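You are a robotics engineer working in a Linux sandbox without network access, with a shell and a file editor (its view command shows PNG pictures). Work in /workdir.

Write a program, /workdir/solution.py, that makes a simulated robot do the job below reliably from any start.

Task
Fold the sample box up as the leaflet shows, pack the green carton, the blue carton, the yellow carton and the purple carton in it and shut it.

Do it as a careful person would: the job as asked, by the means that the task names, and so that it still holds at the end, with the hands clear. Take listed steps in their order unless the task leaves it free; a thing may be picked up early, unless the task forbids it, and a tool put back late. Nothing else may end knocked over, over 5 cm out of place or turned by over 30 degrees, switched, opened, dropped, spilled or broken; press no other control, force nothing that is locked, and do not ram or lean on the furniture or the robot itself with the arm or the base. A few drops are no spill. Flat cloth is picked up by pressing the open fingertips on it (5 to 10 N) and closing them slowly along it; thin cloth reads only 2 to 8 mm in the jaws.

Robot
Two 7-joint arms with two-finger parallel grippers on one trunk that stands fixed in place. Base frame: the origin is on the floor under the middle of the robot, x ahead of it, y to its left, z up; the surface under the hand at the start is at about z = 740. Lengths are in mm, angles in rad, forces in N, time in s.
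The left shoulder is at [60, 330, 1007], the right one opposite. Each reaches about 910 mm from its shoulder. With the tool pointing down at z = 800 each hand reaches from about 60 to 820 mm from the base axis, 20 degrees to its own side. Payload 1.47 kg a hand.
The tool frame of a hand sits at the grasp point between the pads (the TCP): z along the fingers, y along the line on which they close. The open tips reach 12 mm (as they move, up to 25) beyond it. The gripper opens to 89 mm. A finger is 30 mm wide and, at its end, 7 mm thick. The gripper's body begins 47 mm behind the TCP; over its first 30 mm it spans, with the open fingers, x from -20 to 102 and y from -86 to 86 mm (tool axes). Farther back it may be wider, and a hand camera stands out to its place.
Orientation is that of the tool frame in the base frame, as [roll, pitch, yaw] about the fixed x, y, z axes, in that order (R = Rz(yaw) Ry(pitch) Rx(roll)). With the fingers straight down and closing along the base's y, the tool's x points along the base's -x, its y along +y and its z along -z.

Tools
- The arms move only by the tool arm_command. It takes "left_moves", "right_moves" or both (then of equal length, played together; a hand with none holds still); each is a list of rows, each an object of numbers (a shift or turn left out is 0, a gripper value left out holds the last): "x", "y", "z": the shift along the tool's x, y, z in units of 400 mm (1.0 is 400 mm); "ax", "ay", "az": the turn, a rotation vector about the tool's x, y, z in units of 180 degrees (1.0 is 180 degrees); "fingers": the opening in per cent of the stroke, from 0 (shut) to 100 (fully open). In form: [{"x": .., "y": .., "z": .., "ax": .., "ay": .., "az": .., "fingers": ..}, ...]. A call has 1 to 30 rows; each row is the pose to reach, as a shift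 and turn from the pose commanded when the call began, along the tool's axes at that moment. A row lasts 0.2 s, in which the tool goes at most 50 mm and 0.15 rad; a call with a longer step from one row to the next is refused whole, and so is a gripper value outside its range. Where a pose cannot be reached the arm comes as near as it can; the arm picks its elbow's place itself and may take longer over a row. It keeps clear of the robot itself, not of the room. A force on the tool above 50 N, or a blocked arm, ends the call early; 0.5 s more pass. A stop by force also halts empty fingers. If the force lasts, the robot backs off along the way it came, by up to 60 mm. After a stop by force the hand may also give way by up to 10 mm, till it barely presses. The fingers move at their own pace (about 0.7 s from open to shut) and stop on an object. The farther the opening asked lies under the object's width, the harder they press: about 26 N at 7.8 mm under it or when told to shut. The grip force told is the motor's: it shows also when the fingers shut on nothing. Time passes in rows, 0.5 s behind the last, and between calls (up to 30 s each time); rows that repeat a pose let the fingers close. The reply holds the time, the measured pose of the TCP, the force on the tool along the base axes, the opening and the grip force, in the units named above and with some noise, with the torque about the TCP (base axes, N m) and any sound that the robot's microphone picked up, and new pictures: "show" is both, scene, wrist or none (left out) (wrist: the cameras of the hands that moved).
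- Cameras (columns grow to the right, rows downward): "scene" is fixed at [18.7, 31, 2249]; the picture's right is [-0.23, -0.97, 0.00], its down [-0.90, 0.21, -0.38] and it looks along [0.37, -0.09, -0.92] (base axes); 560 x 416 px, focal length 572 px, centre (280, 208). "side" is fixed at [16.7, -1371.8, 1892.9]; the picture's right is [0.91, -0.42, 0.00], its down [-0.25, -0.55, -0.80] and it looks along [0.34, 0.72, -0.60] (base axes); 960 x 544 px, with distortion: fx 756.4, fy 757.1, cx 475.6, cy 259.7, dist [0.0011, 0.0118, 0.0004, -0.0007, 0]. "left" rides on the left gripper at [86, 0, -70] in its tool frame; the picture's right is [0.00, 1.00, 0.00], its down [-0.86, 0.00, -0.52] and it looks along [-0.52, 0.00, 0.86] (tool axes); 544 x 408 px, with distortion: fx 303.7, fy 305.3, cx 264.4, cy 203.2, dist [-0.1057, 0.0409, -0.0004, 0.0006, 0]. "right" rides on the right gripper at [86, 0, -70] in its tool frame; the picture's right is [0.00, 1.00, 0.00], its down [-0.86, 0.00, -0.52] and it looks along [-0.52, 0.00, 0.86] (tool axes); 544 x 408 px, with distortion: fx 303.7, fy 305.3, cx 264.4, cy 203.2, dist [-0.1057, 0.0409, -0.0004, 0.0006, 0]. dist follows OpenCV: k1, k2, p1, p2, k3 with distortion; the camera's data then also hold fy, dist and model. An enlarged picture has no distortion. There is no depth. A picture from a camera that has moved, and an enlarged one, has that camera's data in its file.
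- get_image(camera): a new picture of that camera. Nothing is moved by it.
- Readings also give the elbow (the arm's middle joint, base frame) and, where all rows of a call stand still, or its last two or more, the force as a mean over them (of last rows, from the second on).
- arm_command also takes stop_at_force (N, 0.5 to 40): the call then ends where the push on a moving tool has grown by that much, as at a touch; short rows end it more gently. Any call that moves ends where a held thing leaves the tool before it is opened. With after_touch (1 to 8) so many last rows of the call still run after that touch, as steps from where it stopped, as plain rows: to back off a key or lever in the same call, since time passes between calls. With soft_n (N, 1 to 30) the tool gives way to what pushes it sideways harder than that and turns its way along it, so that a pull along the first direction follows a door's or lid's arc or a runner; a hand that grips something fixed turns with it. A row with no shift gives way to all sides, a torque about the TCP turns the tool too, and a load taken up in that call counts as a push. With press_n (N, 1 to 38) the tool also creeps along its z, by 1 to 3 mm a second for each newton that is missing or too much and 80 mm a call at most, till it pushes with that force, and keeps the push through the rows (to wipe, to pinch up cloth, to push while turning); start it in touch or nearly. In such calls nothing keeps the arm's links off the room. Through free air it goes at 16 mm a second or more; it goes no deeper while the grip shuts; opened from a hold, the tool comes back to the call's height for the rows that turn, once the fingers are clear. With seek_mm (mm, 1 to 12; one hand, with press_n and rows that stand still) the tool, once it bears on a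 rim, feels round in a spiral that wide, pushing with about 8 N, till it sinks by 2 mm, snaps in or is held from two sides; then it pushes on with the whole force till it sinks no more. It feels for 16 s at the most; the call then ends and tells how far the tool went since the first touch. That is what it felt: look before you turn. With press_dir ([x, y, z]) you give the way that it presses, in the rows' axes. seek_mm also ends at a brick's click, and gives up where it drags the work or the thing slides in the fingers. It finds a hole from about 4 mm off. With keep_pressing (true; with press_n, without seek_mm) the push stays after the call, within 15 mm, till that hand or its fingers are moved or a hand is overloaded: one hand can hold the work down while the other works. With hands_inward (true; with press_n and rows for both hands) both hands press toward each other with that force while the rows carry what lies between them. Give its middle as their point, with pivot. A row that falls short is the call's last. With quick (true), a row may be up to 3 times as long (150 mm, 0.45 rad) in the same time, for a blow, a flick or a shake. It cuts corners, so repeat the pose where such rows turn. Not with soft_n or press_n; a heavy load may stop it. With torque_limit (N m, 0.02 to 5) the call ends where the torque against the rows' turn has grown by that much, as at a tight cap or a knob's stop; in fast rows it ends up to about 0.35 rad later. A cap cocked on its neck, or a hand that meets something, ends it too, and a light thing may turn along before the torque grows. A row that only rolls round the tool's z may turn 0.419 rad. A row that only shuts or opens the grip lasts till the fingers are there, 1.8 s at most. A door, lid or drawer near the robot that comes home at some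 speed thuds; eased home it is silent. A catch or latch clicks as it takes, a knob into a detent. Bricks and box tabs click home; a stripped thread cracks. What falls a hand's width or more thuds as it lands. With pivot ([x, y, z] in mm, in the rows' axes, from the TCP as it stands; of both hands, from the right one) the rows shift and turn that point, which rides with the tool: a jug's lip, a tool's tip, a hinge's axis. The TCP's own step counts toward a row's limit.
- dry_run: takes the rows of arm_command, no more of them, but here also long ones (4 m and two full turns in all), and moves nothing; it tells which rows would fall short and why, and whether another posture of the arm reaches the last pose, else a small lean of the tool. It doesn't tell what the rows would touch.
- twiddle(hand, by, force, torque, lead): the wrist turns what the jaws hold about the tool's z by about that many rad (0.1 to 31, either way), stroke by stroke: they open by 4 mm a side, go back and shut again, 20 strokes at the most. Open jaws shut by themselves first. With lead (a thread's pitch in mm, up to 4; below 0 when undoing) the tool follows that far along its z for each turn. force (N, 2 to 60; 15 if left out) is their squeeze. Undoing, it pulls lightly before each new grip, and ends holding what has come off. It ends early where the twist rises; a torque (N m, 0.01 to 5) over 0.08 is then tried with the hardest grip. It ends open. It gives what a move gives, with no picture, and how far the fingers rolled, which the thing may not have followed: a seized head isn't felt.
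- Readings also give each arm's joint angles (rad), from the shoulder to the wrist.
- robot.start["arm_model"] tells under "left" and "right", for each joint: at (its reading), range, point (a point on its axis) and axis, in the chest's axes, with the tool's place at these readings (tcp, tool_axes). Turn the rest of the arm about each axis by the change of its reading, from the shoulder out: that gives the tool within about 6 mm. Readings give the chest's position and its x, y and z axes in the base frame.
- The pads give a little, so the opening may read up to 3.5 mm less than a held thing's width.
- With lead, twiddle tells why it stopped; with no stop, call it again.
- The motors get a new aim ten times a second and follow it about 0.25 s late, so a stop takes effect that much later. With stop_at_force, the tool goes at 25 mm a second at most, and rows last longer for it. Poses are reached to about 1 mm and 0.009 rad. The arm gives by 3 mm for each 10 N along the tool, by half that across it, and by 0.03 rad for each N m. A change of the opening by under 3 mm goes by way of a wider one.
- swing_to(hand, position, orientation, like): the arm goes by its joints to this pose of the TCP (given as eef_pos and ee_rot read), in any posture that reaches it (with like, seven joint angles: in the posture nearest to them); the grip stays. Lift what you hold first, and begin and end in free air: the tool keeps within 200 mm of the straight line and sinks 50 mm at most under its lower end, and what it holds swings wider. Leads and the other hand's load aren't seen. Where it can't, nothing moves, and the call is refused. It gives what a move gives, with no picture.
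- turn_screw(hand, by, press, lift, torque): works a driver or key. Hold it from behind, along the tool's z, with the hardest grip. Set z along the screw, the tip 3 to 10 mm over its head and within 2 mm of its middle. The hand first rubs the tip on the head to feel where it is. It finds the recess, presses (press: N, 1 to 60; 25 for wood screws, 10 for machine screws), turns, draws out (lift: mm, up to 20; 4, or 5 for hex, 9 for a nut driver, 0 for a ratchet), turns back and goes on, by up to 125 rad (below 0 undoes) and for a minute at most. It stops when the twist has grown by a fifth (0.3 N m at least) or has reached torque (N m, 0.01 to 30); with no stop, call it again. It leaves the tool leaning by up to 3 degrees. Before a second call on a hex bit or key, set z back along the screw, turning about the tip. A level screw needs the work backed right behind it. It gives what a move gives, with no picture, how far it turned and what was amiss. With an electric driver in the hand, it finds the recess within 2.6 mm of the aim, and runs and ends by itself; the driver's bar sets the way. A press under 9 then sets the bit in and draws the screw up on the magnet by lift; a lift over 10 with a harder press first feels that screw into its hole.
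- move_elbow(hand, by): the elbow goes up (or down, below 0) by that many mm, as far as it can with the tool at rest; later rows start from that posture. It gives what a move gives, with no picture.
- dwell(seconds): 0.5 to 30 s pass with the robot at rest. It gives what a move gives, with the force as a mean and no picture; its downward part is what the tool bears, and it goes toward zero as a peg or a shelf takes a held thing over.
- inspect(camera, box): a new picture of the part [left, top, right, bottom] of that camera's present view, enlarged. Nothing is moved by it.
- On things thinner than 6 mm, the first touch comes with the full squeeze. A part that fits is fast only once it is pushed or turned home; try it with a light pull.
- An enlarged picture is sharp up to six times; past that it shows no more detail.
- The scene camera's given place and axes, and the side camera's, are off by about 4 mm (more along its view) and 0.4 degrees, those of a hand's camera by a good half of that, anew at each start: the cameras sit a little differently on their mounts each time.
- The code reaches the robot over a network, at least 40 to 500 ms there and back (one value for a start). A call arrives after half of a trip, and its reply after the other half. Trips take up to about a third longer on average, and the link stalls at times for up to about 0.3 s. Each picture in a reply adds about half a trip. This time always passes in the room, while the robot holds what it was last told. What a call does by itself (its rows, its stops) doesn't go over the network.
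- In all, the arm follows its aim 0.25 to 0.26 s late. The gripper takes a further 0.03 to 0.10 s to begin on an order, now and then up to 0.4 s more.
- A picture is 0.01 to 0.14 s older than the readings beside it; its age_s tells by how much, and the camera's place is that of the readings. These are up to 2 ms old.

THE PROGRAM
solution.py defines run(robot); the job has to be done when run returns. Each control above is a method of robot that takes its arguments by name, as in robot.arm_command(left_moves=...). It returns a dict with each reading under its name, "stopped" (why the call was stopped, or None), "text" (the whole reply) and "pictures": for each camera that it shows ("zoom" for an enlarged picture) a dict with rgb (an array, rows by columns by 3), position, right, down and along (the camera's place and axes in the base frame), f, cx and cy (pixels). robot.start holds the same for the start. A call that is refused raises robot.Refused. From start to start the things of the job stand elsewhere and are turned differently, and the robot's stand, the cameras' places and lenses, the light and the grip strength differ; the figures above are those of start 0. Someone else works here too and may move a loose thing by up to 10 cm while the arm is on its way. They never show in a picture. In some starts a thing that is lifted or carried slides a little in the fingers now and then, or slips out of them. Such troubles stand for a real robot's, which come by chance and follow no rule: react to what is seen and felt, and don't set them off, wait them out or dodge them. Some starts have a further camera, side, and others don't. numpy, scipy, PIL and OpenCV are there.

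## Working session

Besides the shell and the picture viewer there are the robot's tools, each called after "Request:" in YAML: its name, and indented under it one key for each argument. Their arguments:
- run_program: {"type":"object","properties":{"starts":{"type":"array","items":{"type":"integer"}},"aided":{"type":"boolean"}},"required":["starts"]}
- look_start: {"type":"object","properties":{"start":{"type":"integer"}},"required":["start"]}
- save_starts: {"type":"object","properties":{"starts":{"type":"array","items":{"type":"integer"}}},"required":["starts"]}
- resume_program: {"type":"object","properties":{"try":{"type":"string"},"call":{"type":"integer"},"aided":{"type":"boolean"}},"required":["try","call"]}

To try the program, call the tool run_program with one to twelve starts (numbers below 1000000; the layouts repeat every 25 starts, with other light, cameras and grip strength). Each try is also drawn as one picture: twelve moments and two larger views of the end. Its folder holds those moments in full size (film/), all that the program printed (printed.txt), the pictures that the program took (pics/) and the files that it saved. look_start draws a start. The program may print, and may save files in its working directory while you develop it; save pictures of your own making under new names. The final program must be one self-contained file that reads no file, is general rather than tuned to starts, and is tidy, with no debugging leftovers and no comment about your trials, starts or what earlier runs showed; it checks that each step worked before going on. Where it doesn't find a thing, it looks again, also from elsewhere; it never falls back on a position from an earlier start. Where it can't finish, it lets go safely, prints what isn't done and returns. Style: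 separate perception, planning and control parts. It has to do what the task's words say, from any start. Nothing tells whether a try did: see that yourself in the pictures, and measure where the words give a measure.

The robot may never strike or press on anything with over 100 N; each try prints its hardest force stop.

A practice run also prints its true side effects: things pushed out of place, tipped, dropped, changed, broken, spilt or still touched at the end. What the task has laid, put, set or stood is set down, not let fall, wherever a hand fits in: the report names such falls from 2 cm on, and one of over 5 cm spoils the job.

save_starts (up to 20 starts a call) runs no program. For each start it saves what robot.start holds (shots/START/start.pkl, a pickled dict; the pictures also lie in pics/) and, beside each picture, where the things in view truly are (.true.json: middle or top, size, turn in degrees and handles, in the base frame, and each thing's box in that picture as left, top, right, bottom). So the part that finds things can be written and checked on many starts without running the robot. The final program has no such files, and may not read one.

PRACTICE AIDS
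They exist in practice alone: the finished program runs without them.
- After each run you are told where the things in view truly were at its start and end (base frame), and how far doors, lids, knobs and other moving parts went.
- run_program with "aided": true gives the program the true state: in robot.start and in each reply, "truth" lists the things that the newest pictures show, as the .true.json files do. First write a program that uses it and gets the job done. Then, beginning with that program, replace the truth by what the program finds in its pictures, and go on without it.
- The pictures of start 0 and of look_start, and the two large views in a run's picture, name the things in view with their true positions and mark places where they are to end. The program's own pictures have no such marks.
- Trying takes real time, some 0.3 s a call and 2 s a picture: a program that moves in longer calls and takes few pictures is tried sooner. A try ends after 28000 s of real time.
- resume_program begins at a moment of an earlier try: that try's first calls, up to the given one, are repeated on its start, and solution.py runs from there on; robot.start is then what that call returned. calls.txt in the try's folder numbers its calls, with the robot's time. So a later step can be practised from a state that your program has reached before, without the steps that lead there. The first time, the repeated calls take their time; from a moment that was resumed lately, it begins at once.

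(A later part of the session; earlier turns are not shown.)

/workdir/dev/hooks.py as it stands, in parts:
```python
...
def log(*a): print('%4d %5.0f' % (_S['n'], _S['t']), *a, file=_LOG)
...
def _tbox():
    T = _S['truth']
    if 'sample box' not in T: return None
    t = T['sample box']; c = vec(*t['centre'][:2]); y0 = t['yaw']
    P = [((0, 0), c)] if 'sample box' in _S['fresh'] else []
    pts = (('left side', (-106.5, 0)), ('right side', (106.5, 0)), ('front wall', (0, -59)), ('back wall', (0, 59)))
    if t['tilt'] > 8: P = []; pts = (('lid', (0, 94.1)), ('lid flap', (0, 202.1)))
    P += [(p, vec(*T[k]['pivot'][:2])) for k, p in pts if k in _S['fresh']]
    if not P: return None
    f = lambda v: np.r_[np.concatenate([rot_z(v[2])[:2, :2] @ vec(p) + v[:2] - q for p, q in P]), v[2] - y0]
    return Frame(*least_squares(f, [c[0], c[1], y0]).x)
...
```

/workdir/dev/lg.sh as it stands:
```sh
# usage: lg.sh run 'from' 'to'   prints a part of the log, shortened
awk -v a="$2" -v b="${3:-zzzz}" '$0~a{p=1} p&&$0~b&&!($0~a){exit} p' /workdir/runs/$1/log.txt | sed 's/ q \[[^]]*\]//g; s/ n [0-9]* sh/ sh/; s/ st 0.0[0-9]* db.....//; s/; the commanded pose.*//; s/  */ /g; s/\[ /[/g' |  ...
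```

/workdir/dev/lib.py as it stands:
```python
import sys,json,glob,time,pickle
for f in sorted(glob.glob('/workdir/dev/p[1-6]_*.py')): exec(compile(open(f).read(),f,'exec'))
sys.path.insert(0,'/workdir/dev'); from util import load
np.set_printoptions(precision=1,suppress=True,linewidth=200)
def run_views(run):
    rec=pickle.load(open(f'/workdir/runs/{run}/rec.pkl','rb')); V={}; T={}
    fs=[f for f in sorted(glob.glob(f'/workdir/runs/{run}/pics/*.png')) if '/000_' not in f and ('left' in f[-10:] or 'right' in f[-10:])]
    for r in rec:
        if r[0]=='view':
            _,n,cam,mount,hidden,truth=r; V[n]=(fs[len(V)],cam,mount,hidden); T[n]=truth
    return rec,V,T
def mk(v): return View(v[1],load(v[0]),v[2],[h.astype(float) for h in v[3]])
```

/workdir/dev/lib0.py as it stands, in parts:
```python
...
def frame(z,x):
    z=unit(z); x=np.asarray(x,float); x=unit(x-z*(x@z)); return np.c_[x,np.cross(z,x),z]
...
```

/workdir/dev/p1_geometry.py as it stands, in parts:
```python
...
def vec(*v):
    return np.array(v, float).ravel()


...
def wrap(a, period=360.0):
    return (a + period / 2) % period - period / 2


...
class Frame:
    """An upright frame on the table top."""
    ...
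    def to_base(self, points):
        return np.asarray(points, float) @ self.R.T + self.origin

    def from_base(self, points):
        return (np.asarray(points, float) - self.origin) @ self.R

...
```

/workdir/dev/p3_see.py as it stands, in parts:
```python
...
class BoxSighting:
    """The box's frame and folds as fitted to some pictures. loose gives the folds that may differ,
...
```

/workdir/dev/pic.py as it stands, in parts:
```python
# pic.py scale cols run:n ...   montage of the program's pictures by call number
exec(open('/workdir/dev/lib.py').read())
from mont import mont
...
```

View /tmp/m.png

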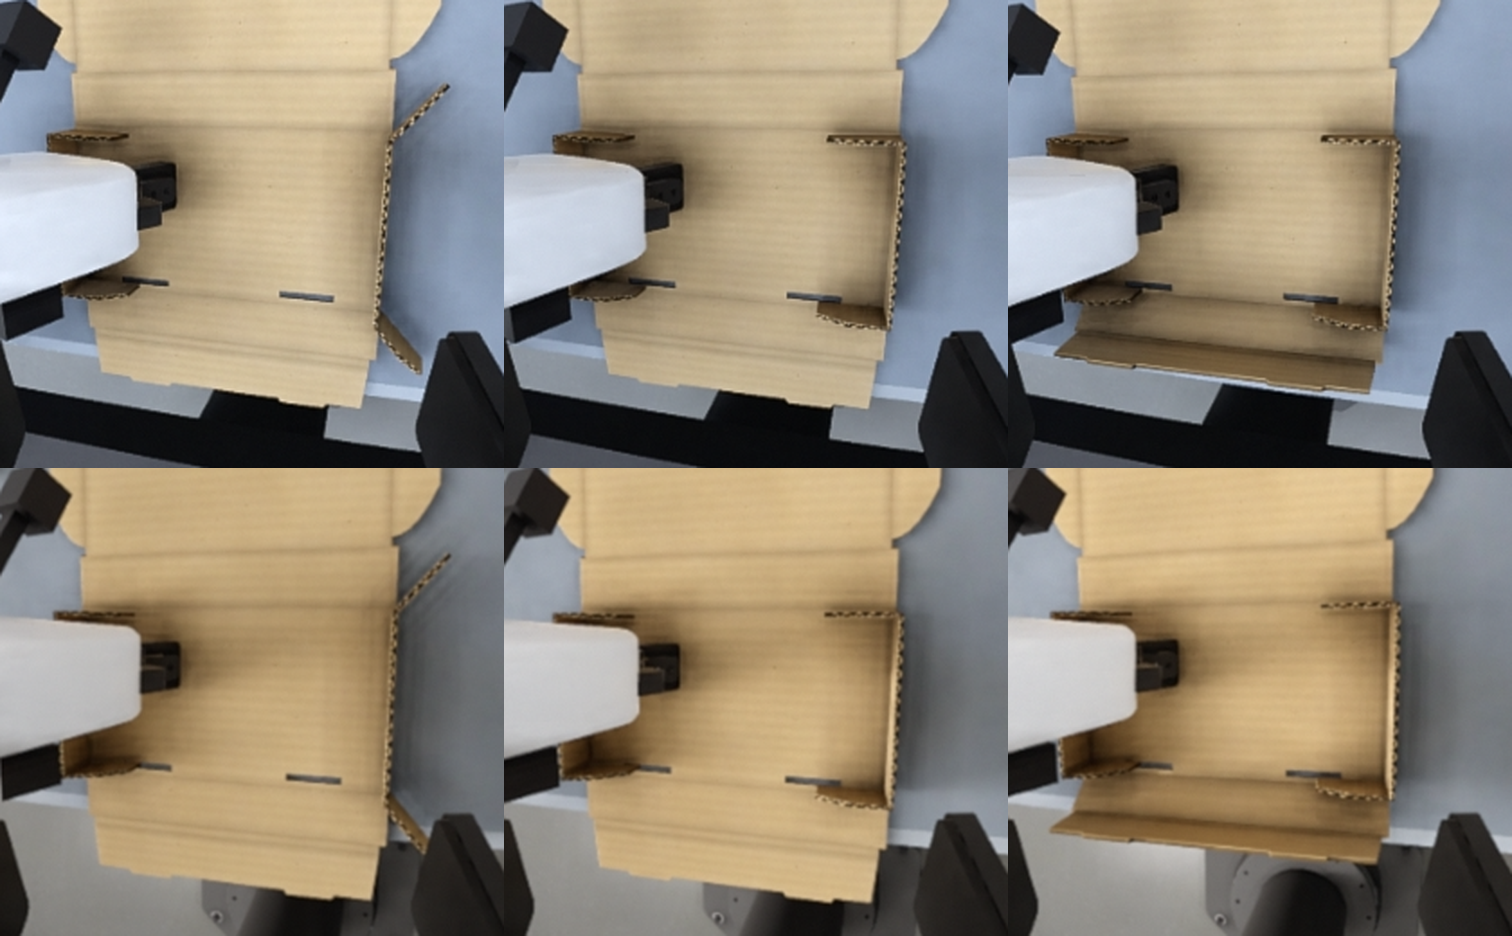

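```bash
cd /workdir && cat > /tmp/t.py <<'EOF'
exec(open('/workdir/dev/lib.py').read())
import re
from multiprocessing import Pool
def one(f):
    run=f.split('/')[3]; L=open(f).read().split('\n'); rec,V,T=run_views(run); out=[run[2:].replace('start','')]
    for hand in ('left','right'):
        i=next(k for k,l in enumerate(L) if f'STEP fold_ears {hand} 0' in l)
        n=int([l for l in L[i:] if 'SEE' in l][1].split()[0])
        _,ns,fr,folds,loose,parts,tb=[r for r in rec if r[0]=='box' and r[1]==[n]][0]
        folds={**folds,hand+' side':86}
        if hand=='right': folds['left side']=89
        s=BoxSighting([mk(V[n])],Frame(*fr),folds,{hand+' side':4})
        Tf=Frame(*tb); e=vec(*Tf.from_base(s.frame.to_base((0,47,0)))[:2]-(0,47),wrap(s.frame.yaw-Tf.yaw))
        t=[T[k].get(hand+' side',{}).get('now') for k in sorted(T) if k>=n][:2]
        out.append('%s %.1f %s e%s sh %.2f'%(hand[0],s.folds[hand+' side'],t,e,s.fit.share))
    return ' '.join(out)
with Pool(6) as p: print('\n'.join(p.map(one,sorted(glob.glob('/workdir/runs/04[89]_start*/log.txt')))))
EOF
python3 /tmp/t.py; W=170 sh dev/lg.sh 049_start18 'STEP fold_side left 0' 'STEP fold_ears right' | grep -E 'SEE|fold_ear|STEP'; W=170 sh dev/lg.sh 049_start24 'STEP fold_ears left 0' 'STEP fold_ears right' | grep -E 'SEE|fold_ear|STEP'
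```

```text
8_1 l 86.0 [88.3, 88.3] e[ 0.1 -0.9  0.3] sh 0.81 r 87.5 [None, None] e[ 0.3 -0.6  0.2] sh 0.79
8_10 l 86.0 [92.4, 92.4] e[ 1.8 -1.3  0.3] sh 0.80 r 86.1 [None, None] e[ 1.  -1.3  0.1] sh 0.79
8_11 l 86.0 [88.9, 88.9] e[ 0.6 -0.5  0. ] sh 0.88 r 90.1 [None, None] e[-0.  -0.2  0.4] sh 0.83
8_12 l 86.0 [88.1, 88.1] e[-0.5 -0.7  0.2] sh 0.88 r 90.6 [None, None] e[-0.1 -0.2  0.3] sh 0.83
8_14 l 86.0 [87.6, 87.5] e[-0.1 -0.6  0.1] sh 0.85 r 88.9 [None, None] e[-0.5 -0.6  0. ] sh 0.71
8_16 l 86.0 [89.6, 89.6] e[ 1.  -0.3  0. ] sh 0.83 r 87.6 [None, None] e[ 1.1 -0.5 -0. ] sh 0.79
8_17 l 86.0 [86.4, 86.4] e[0.2 0.2 0.3] sh 0.84 r 91.5 [None, None] e[-0.2 -0.1  0.4] sh 0.79
8_2 l 86.0 [89.5, 89.5] e[ 0.7 -0.7  0.3] sh 0.89 r 88.6 [None, None] e[ 0.7 -1.   0. ] sh 0.86
8_20 l 86.0 [89.2, 89.2] e[ 1.1  0.  -0. ] sh 0.81 r 89.8 [None, None] e[ 0.9 -0.2 -0.2] sh 0.76
8_22 l 86.0 [88.1, 88.1] e[ 1.1 -1.1  0.3] sh 0.90 r 88.8 [None, None] e[ 0.7 -0.8  0.3] sh 0.88
8_5 l 86.0 [89.8, 89.8] e[ 0.6 -0.9 -0.1] sh 0.76 r 88.3 [None, None] e[ 0.3 -1.3 -0.2] sh 0.69
8_6 l 86.0 [88.9, 88.9] e[-0.4 -0.1 -0. ] sh 0.79 r 91.9 [None, None] e[-0.4 -0.7 -0.1] sh 0.78
9_10 l 86.0 [92.6, 92.5] e[ 1.2 -1.4  0.2] sh 0.80 r 85.2 [None, None] e[ 1.2 -1.8  0.1] sh 0.77
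9_13 l 86.0 [89.6, 89.6] e[-0.1 -0.2  0.5] sh 0.91 r 89.3 [None, None] e[ 0.1 -0.4  0.4] sh 0.90
9_15 l 86.0 [86.7, 86.7] e[ 0.7 -1.1  0.1] sh 0.95 r 88.6 [None, None] e[ 0.5 -0.7  0.1] sh 0.96
9_17 l 86.0 [88.5, 88.5] e[-0.3 -0.   0.1] sh 0.82 r 90.7 [None, None] e[0.2 0.3 0.1] sh 0.78
9_18 l 86.0 [88.5, 88.5] e[ 1.  -0.3  0.4] sh 0.94 r 86.4 [None, None] e[ 1.1 -0.7  0.2] sh 0.91
9_19 l 86.0 [91.5, 91.4] e[ 1.8 -1.7 -0.3] sh 0.94 r 87.2 [None, None] e[ 1.5 -0.9 -0.2] sh 0.96
9_22 l 86.0 [89.6, 89.6] e[ 0.9 -0.7  0.3] sh 0.92 r 88.1 [None, None] e[ 0.4 -1.3  0.3] sh 0.88
9_23 l 86.0 [88.3, 88.3] e[-0.4 -0.4  0.1] sh 0.95 r 89.9 [None, None] e[-0.6  0.   0.3] sh 0.94
9_24 l 88.8 [87.9, 87.9] e[-1.3 -0.1  0.3] sh 0.71 r 87.3 [None, None] e[-1.2 -0.   0.3] sh 0.91
9_3 l 86.0 [90.7, 90.6] e[ 1.  -1.1  0.1] sh 0.83 r 86.9 [None, None] e[ 0.7 -1.  -0.2] sh 0.77
9_7 l 86.0 [92.2, 92.2] e[ 1.4 -1.8  0. ] sh 0.83 r 86.8 [None, None] e[ 1.  -1.6  0. ] sh 0.84
9_9 l 86.0 [88.0, 88.0] e[0.7 0.1 0.2] sh 0.88 r 88.1 [None, None] e[1.  0.1 0.1] sh 0.85
 67 148 STEP fold_side left 0
 74 163 SEE ok at 447 -20 270.3 moved [0.4 0.9 -0.2] err [0.7 0.2 0.3] sh 0.87 
 82 191 SEE ok at 449 -21 270.2 moved [1.6 -0.9 -0.1] err [0.2 0.4 -0. ] sh 0.91 ls=92/94 lbe=-40/? lfe=-41/?
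 82 191 STEP fold_ears left 0
 83 195 . fold_ear/travel L tip [-171.4 92.5 6.1] F [0.3 0.4 0. ] w 32.4 (r F [2.5 -2.5 25.3])
 84 199 . fold_ears/fold_ear L tip [-104.9 27.1 6.9] F [-12.6 2.9 -0.4] w 36.4 (r F [3.4 -4.5 25.2])
 85 201 . fold_ears/fold_ear L tip [-107.7 26.4 9. ] F [-3.6 0.6 -2.4] w 32.7 (r F [4.4 -4.1 26.2])
 86 203 . fold_ears/fold_ear L tip [-93.8 25. 59.7] F [0.2 -0.4 -0.3] w 31.6 (r F [5.3 -3.9 25.5])
 87 206 . fold_ear/travel L tip [-176.6 -88. 8.2] F [-1.1 0.1 0.9] w 31.6 (r F [4.9 -3.4 25.6])
 88 211 . fold_ears/fold_ear L tip [-90.8 -27.6 10.9] F [1. -0. -0.5] w 32.1 (r F [4.2 -3.3 25.8])
 89 213 . fold_ears/fold_ear L tip [-102.6 -28.5 11.2] F [-0.2 -0.6 -0.1] w 11.0 (r F [5. -3. 25.7])
 90 215 . fold_ears/fold_ear L tip [-91.7 -28.6 61.7] F [-0.8 -0.8 0.1] w 31.5 (r F [3.8 -2.7 25. ])
 92 217 SEE ok at 449 -23 270.0 moved [-0.1 -1.8 -0.1] err [0.6 -0.3 0. ] sh 0.90 ls=90/88
 83 208 STEP fold_ears left 0
 84 212 . fold_ear/travel L tip [-170.7 89.7 9.4] F [-0.2 0.7 -1. ] w 32.5 (r F [2.5 -1.2 22. ])
 85 216 . fold_ears/fold_ear L tip [-93.9 26.4 8.7] F [1.2 0.4 0.6] w 32.5 (r F [3.7 -1.5 22.9])
 86 219 . fold_ears/fold_ear L tip [-104.6 26.1 8.9] F [0.2 0.7 0.4] w 11.2 (r F [2.1 -1.8 22.9])
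 87 221 . fold_ears/fold_ear L tip [-94.4 25.6 59.7] F [-0.3 -0.2 0. ] w 32.6 (r F [3. -0.7 21.9])
 88 224 . fold_ear/travel L tip [-175.5 -90.4 7.9] F [-0.1 -0.1 0.4] w 32.6 (r F [2.1 -1.7 21.4])
 89 228 . fold_ears/fold_ear L tip [-93.1 -25.3 11. ] F [1.4 0.7 0.7] w 32.6 (r F [2. -0.4 22. ])
 90 230 . fold_ears/fold_ear L tip [-103.1 -26. 10.6] F [1.2 1.1 0. ] w 9.6 (r F [3.4 -1. 21.8])
 91 233 . fold_ears/fold_ear L tip [-91.8 -25.8 60.7] F [-0.6 0.3 0.4] w 32.1 (r F [2.3 -0.6 22.4])
 93 235 SEE ok at 490 -18 -90.3 moved [-0.5 2. -0.6] err [-2.1 -0.5 -0.3] sh 0.67 ls=98/89 lfe=0/92
 93 235 NOT DONE fold_ears left
 93 235 STEP fold_ears left 1
 94 239 . fold_ear/travel L tip [-175.7 -89.8 10.6] F [0. -0.4 0.6] w 32.1 (r F [3.3 -1.1 22.6])
 95 244 . fold_ears/fold_ear L tip [-91.4 -26.4 8.8] F [1. 0.8 -0.7] w 32.5 (r F [1.9 -1.1 22.2])
 96 246 . fold_ears/fold_ear L tip [-102.2 -26.5 8.8] F [1. 0.1 1. ] w 10.8 (r F [1.8 -0.4 22.7])
 97 248 . fold_ears/fold_ear L tip [-92.4 -25.8 59.6] F [0.4 0. -0.8] w 31.6 (r F [2.1 0.3 21.9])
 99 250 SEE ok at 489 -17 -90.6 moved [-0.6 1.2 -0.3] err [-3. -1. -0.6] sh 0.63 ls=99/88 lfe=91/97
```

```bash
cd /workdir && wc -l dev/p*.py && cat dev/p1_geometry.py dev/p2_model.py
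```

```text
  129 dev/p1_geometry.py
   70 dev/p2_model.py
  337 dev/p3_see.py
  184 dev/p4_plan.py
  551 dev/p5_control.py
  403 dev/p6_job.py
    7 dev/pic.py
 1681 total
import contextlib
import itertools
import math
import re
from functools import partial

import cv2
import numpy as np
from scipy.optimize import least_squares
from scipy.spatial.transform import Rotation

# =============================================================================
# Geometry
# =============================================================================

TABLE_Z = 740.0
STROKE = 88.9
FINGER_WIDTH = 30.0
HANDS = ("left", "right")
SIGN = {"left": -1, "right": 1}
OTHER = {"left": "right", "right": "left"}
X, Y, Z = np.eye(3)


class Trouble(Exception):
    """A step did not work and could not be put right."""


class Setback(Trouble):
    """A step was cut short and may be begun again."""


def vec(*v):
    return np.array(v, float).ravel()


def unit(v):
    v = np.asarray(v, float)
    return v / np.linalg.norm(v)


def sind(a):
    return math.sin(math.radians(a))


def cosd(a):
    return math.cos(math.radians(a))


def wrap(a, period=360.0):
    return (a + period / 2) % period - period / 2


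def rot(axis, degrees):
    return Rotation.from_rotvec(unit(axis) * math.radians(degrees)).as_matrix()


def rot_z(degrees):
    c, s = cosd(degrees), sind(degrees)
    return np.array([[c, -s, 0], [s, c, 0], [0, 0, 1.0]])


def tool_axes(fingers, camera):
    """Tool orientation from the way the fingers point and the side the camera is on."""
    z = unit(fingers)
    x = unit(vec(camera) - z * (vec(camera) @ z))
    return np.column_stack([x, np.cross(z, x), z])


def leaning(way, degrees, camera):
    """Fingers down, the wrist leaning that way."""
    return tool_axes(-unit(way) * sind(degrees) - Z * cosd(degrees), camera)


def azimuth(v):
    return math.degrees(math.atan2(v[1], v[0]))


def cuboid(low, high):
    return np.array(list(itertools.product(*zip(low, high))), float)


def tip_reach(width):
    """How far the fingertips stand beyond the TCP at this opening."""
    return math.sqrt(55.0 ** 2 - (width / 2 - 9.0) ** 2) - 30.0


class Pose:
    """A TCP pose in the base frame, with an opening in mm (None keeps the last)."""

    def __init__(self, p, R, width=None):
        self.p, self.R, self.width = vec(p), R, width

    def shifted(self, *d):
        return Pose(self.p + vec(*d), self.R, self.width)

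    def at_least(self, height):
        """The same pose, raised if need be till the fingertips are this high over the table."""
        return self.shifted(0, 0, max(0.0, TABLE_Z + height + tip_reach(0) - self.p[2]))

    def opened(self, width):
        return Pose(self.p, self.R, width)


class Frame:
    """An upright frame on the table top."""

    def __init__(self, x, y, yaw):
        self.x, self.y, self.yaw = float(x), float(y), float(yaw)
        self.origin, self.R = vec(x, y, TABLE_Z), rot_z(yaw)

    def to_base(self, points):
        return np.asarray(points, float) @ self.R.T + self.origin

    def from_base(self, points):
        return (np.asarray(points, float) - self.origin) @ self.R

    def moved(self, dx, dy, turn):
        return Frame(self.x + dx, self.y + dy, self.yaw + turn)

    def tip(self, point, axes, width, pad=None, corner=None):
        """The pose that puts the middle between the fingertips at a point of this frame. With pad it
        is the finger that lies in that direction, with corner the tip's corner in that direction."""
        p = vec(point) - axes[:, 2] * tip_reach(width)
        if pad is not None:
            p -= axes[:, 1] * np.sign(axes[:, 1] @ vec(pad)) * width / 2
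        if corner is not None:
            p -= axes[:, 0] * np.sign(axes[:, 0] @ vec(corner)) * FINGER_WIDTH / 2
        return Pose(self.to_base(p), self.R @ axes, width)

# =============================================================================
# The box and the cartons
# =============================================================================
# Box frame: origin under the middle of the floor, X to the right, Y toward the lid, Z up.

CARD = 3.0
MIDDLE = vec(0, 47, 0)
CARTON = vec(40, 70, 21)


def both_halves(points):
    return points + [(-x, y) for x, y in points[::-1]]


def panel_table():
    """name: (parent, point on the hinge, way from the hinge to the free edge, outline when flat)"""
    panels = {
        "floor": (None, (0, 0, 0), (0, 1, 0), both_halves([(106.5, -59), (106.5, 59)])),
        "front": ("floor", (0, -59, 1.5), (0, -1, 0), both_halves([(108.1, -94), (108.1, -59)])),
        "top": ("front", (0, -94, 1.5), (0, -1, 0), both_halves([(103.6, -100.8), (103.6, -94)])),
        "inner": ("top", (0, -100.8, 1.5), (0, -1, 0), both_halves([(100.7, -133.7), (103.4, -100.8)])),
        "back": ("floor", (0, 59, 1.5), (0, 1, 0), both_halves([(106.5, 59), (106.5, 94.1)])),
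        "lid": ("back", (0, 94.1, 1.5), (0, 1, 0), both_halves([(103, 94.1), (103, 202.1)])),
        "flap": ("lid", (0, 202.1, 1.5), (0, 1, 0), both_halves([(97.5, 202.1), (85.3, 229.2)])),
    }
    for hand, s in SIGN.items():
        half = {
            "side": ("floor", (106.5, 0, 1.5), (1, 0, 0), [(106.5, -56), (141.6, -56), (141.6, 56), (106.5, 56)]),
            "back ear": (hand + " side", (0, 55.6, 1.5), (0, 1, 0),
                         [(110.2, 55.6), (139.6, 55.6), (139.6, 78.6), (129.5, 98.5), (110.2, 98.5)]),
            "front ear": (hand + " side", (0, -55.6, 1.5), (0, -1, 0),
                          [(110.2, -55.6), (139.6, -55.6), (139.6, -79.6), (129.5, -100), (110.2, -100)]),
            "tab": ("inner", (0, -133.7, 1.5), (0, -1, 0),
                    [(40.9, -133.6), (76.4, -133.6), (73.8, -136.7), (43.6, -136.7)]),
            "wing": ("lid", (102, 0, 1.5), (1, 0, 0),
                     [(102, 101), (107.2, 102), (111.3, 104.5), (118.2, 111.3), (123.7, 120), (129, 130.3),
                      (129, 185.6), (102, 196.3)]),
        }
        for name, (parent, hinge, out, outline) in half.items():
            panels[f"{hand} {name}"] = (parent, vec(hinge) * (s, 1, 1), vec(out) * (s, 1, 1),
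                                        [(s * x, y) for x, y in outline])
    return panels


PANELS = panel_table()


def slab(outline, height):
    return np.array([(x, y, z) for z in (0.0, height) for x, y in outline])


def box_solids(frame, folds):
    """The corners of every panel in the base frame, for these fold angles in degrees."""
    placed = {None: (frame.R, frame.origin)}
    solids = {}
    for name, (parent, hinge, out, outline) in PANELS.items():
        R, p = placed[parent]
        if folds.get(name):
            turn = rot(np.cross(out, (0, 0, 1)), folds[name])
            R, p = R @ turn, p + R @ (vec(hinge) - turn @ vec(hinge))
        placed[name] = R, p
        solids[name] = slab(outline, CARD) @ R.T + p
    return solids


def carton_solid(frame, size=CARTON):
    w, l, h = size / (2, 2, 1)
    return frame.to_base(slab([(-w, -l), (w, -l), (w, l), (-w, l)], h))
```

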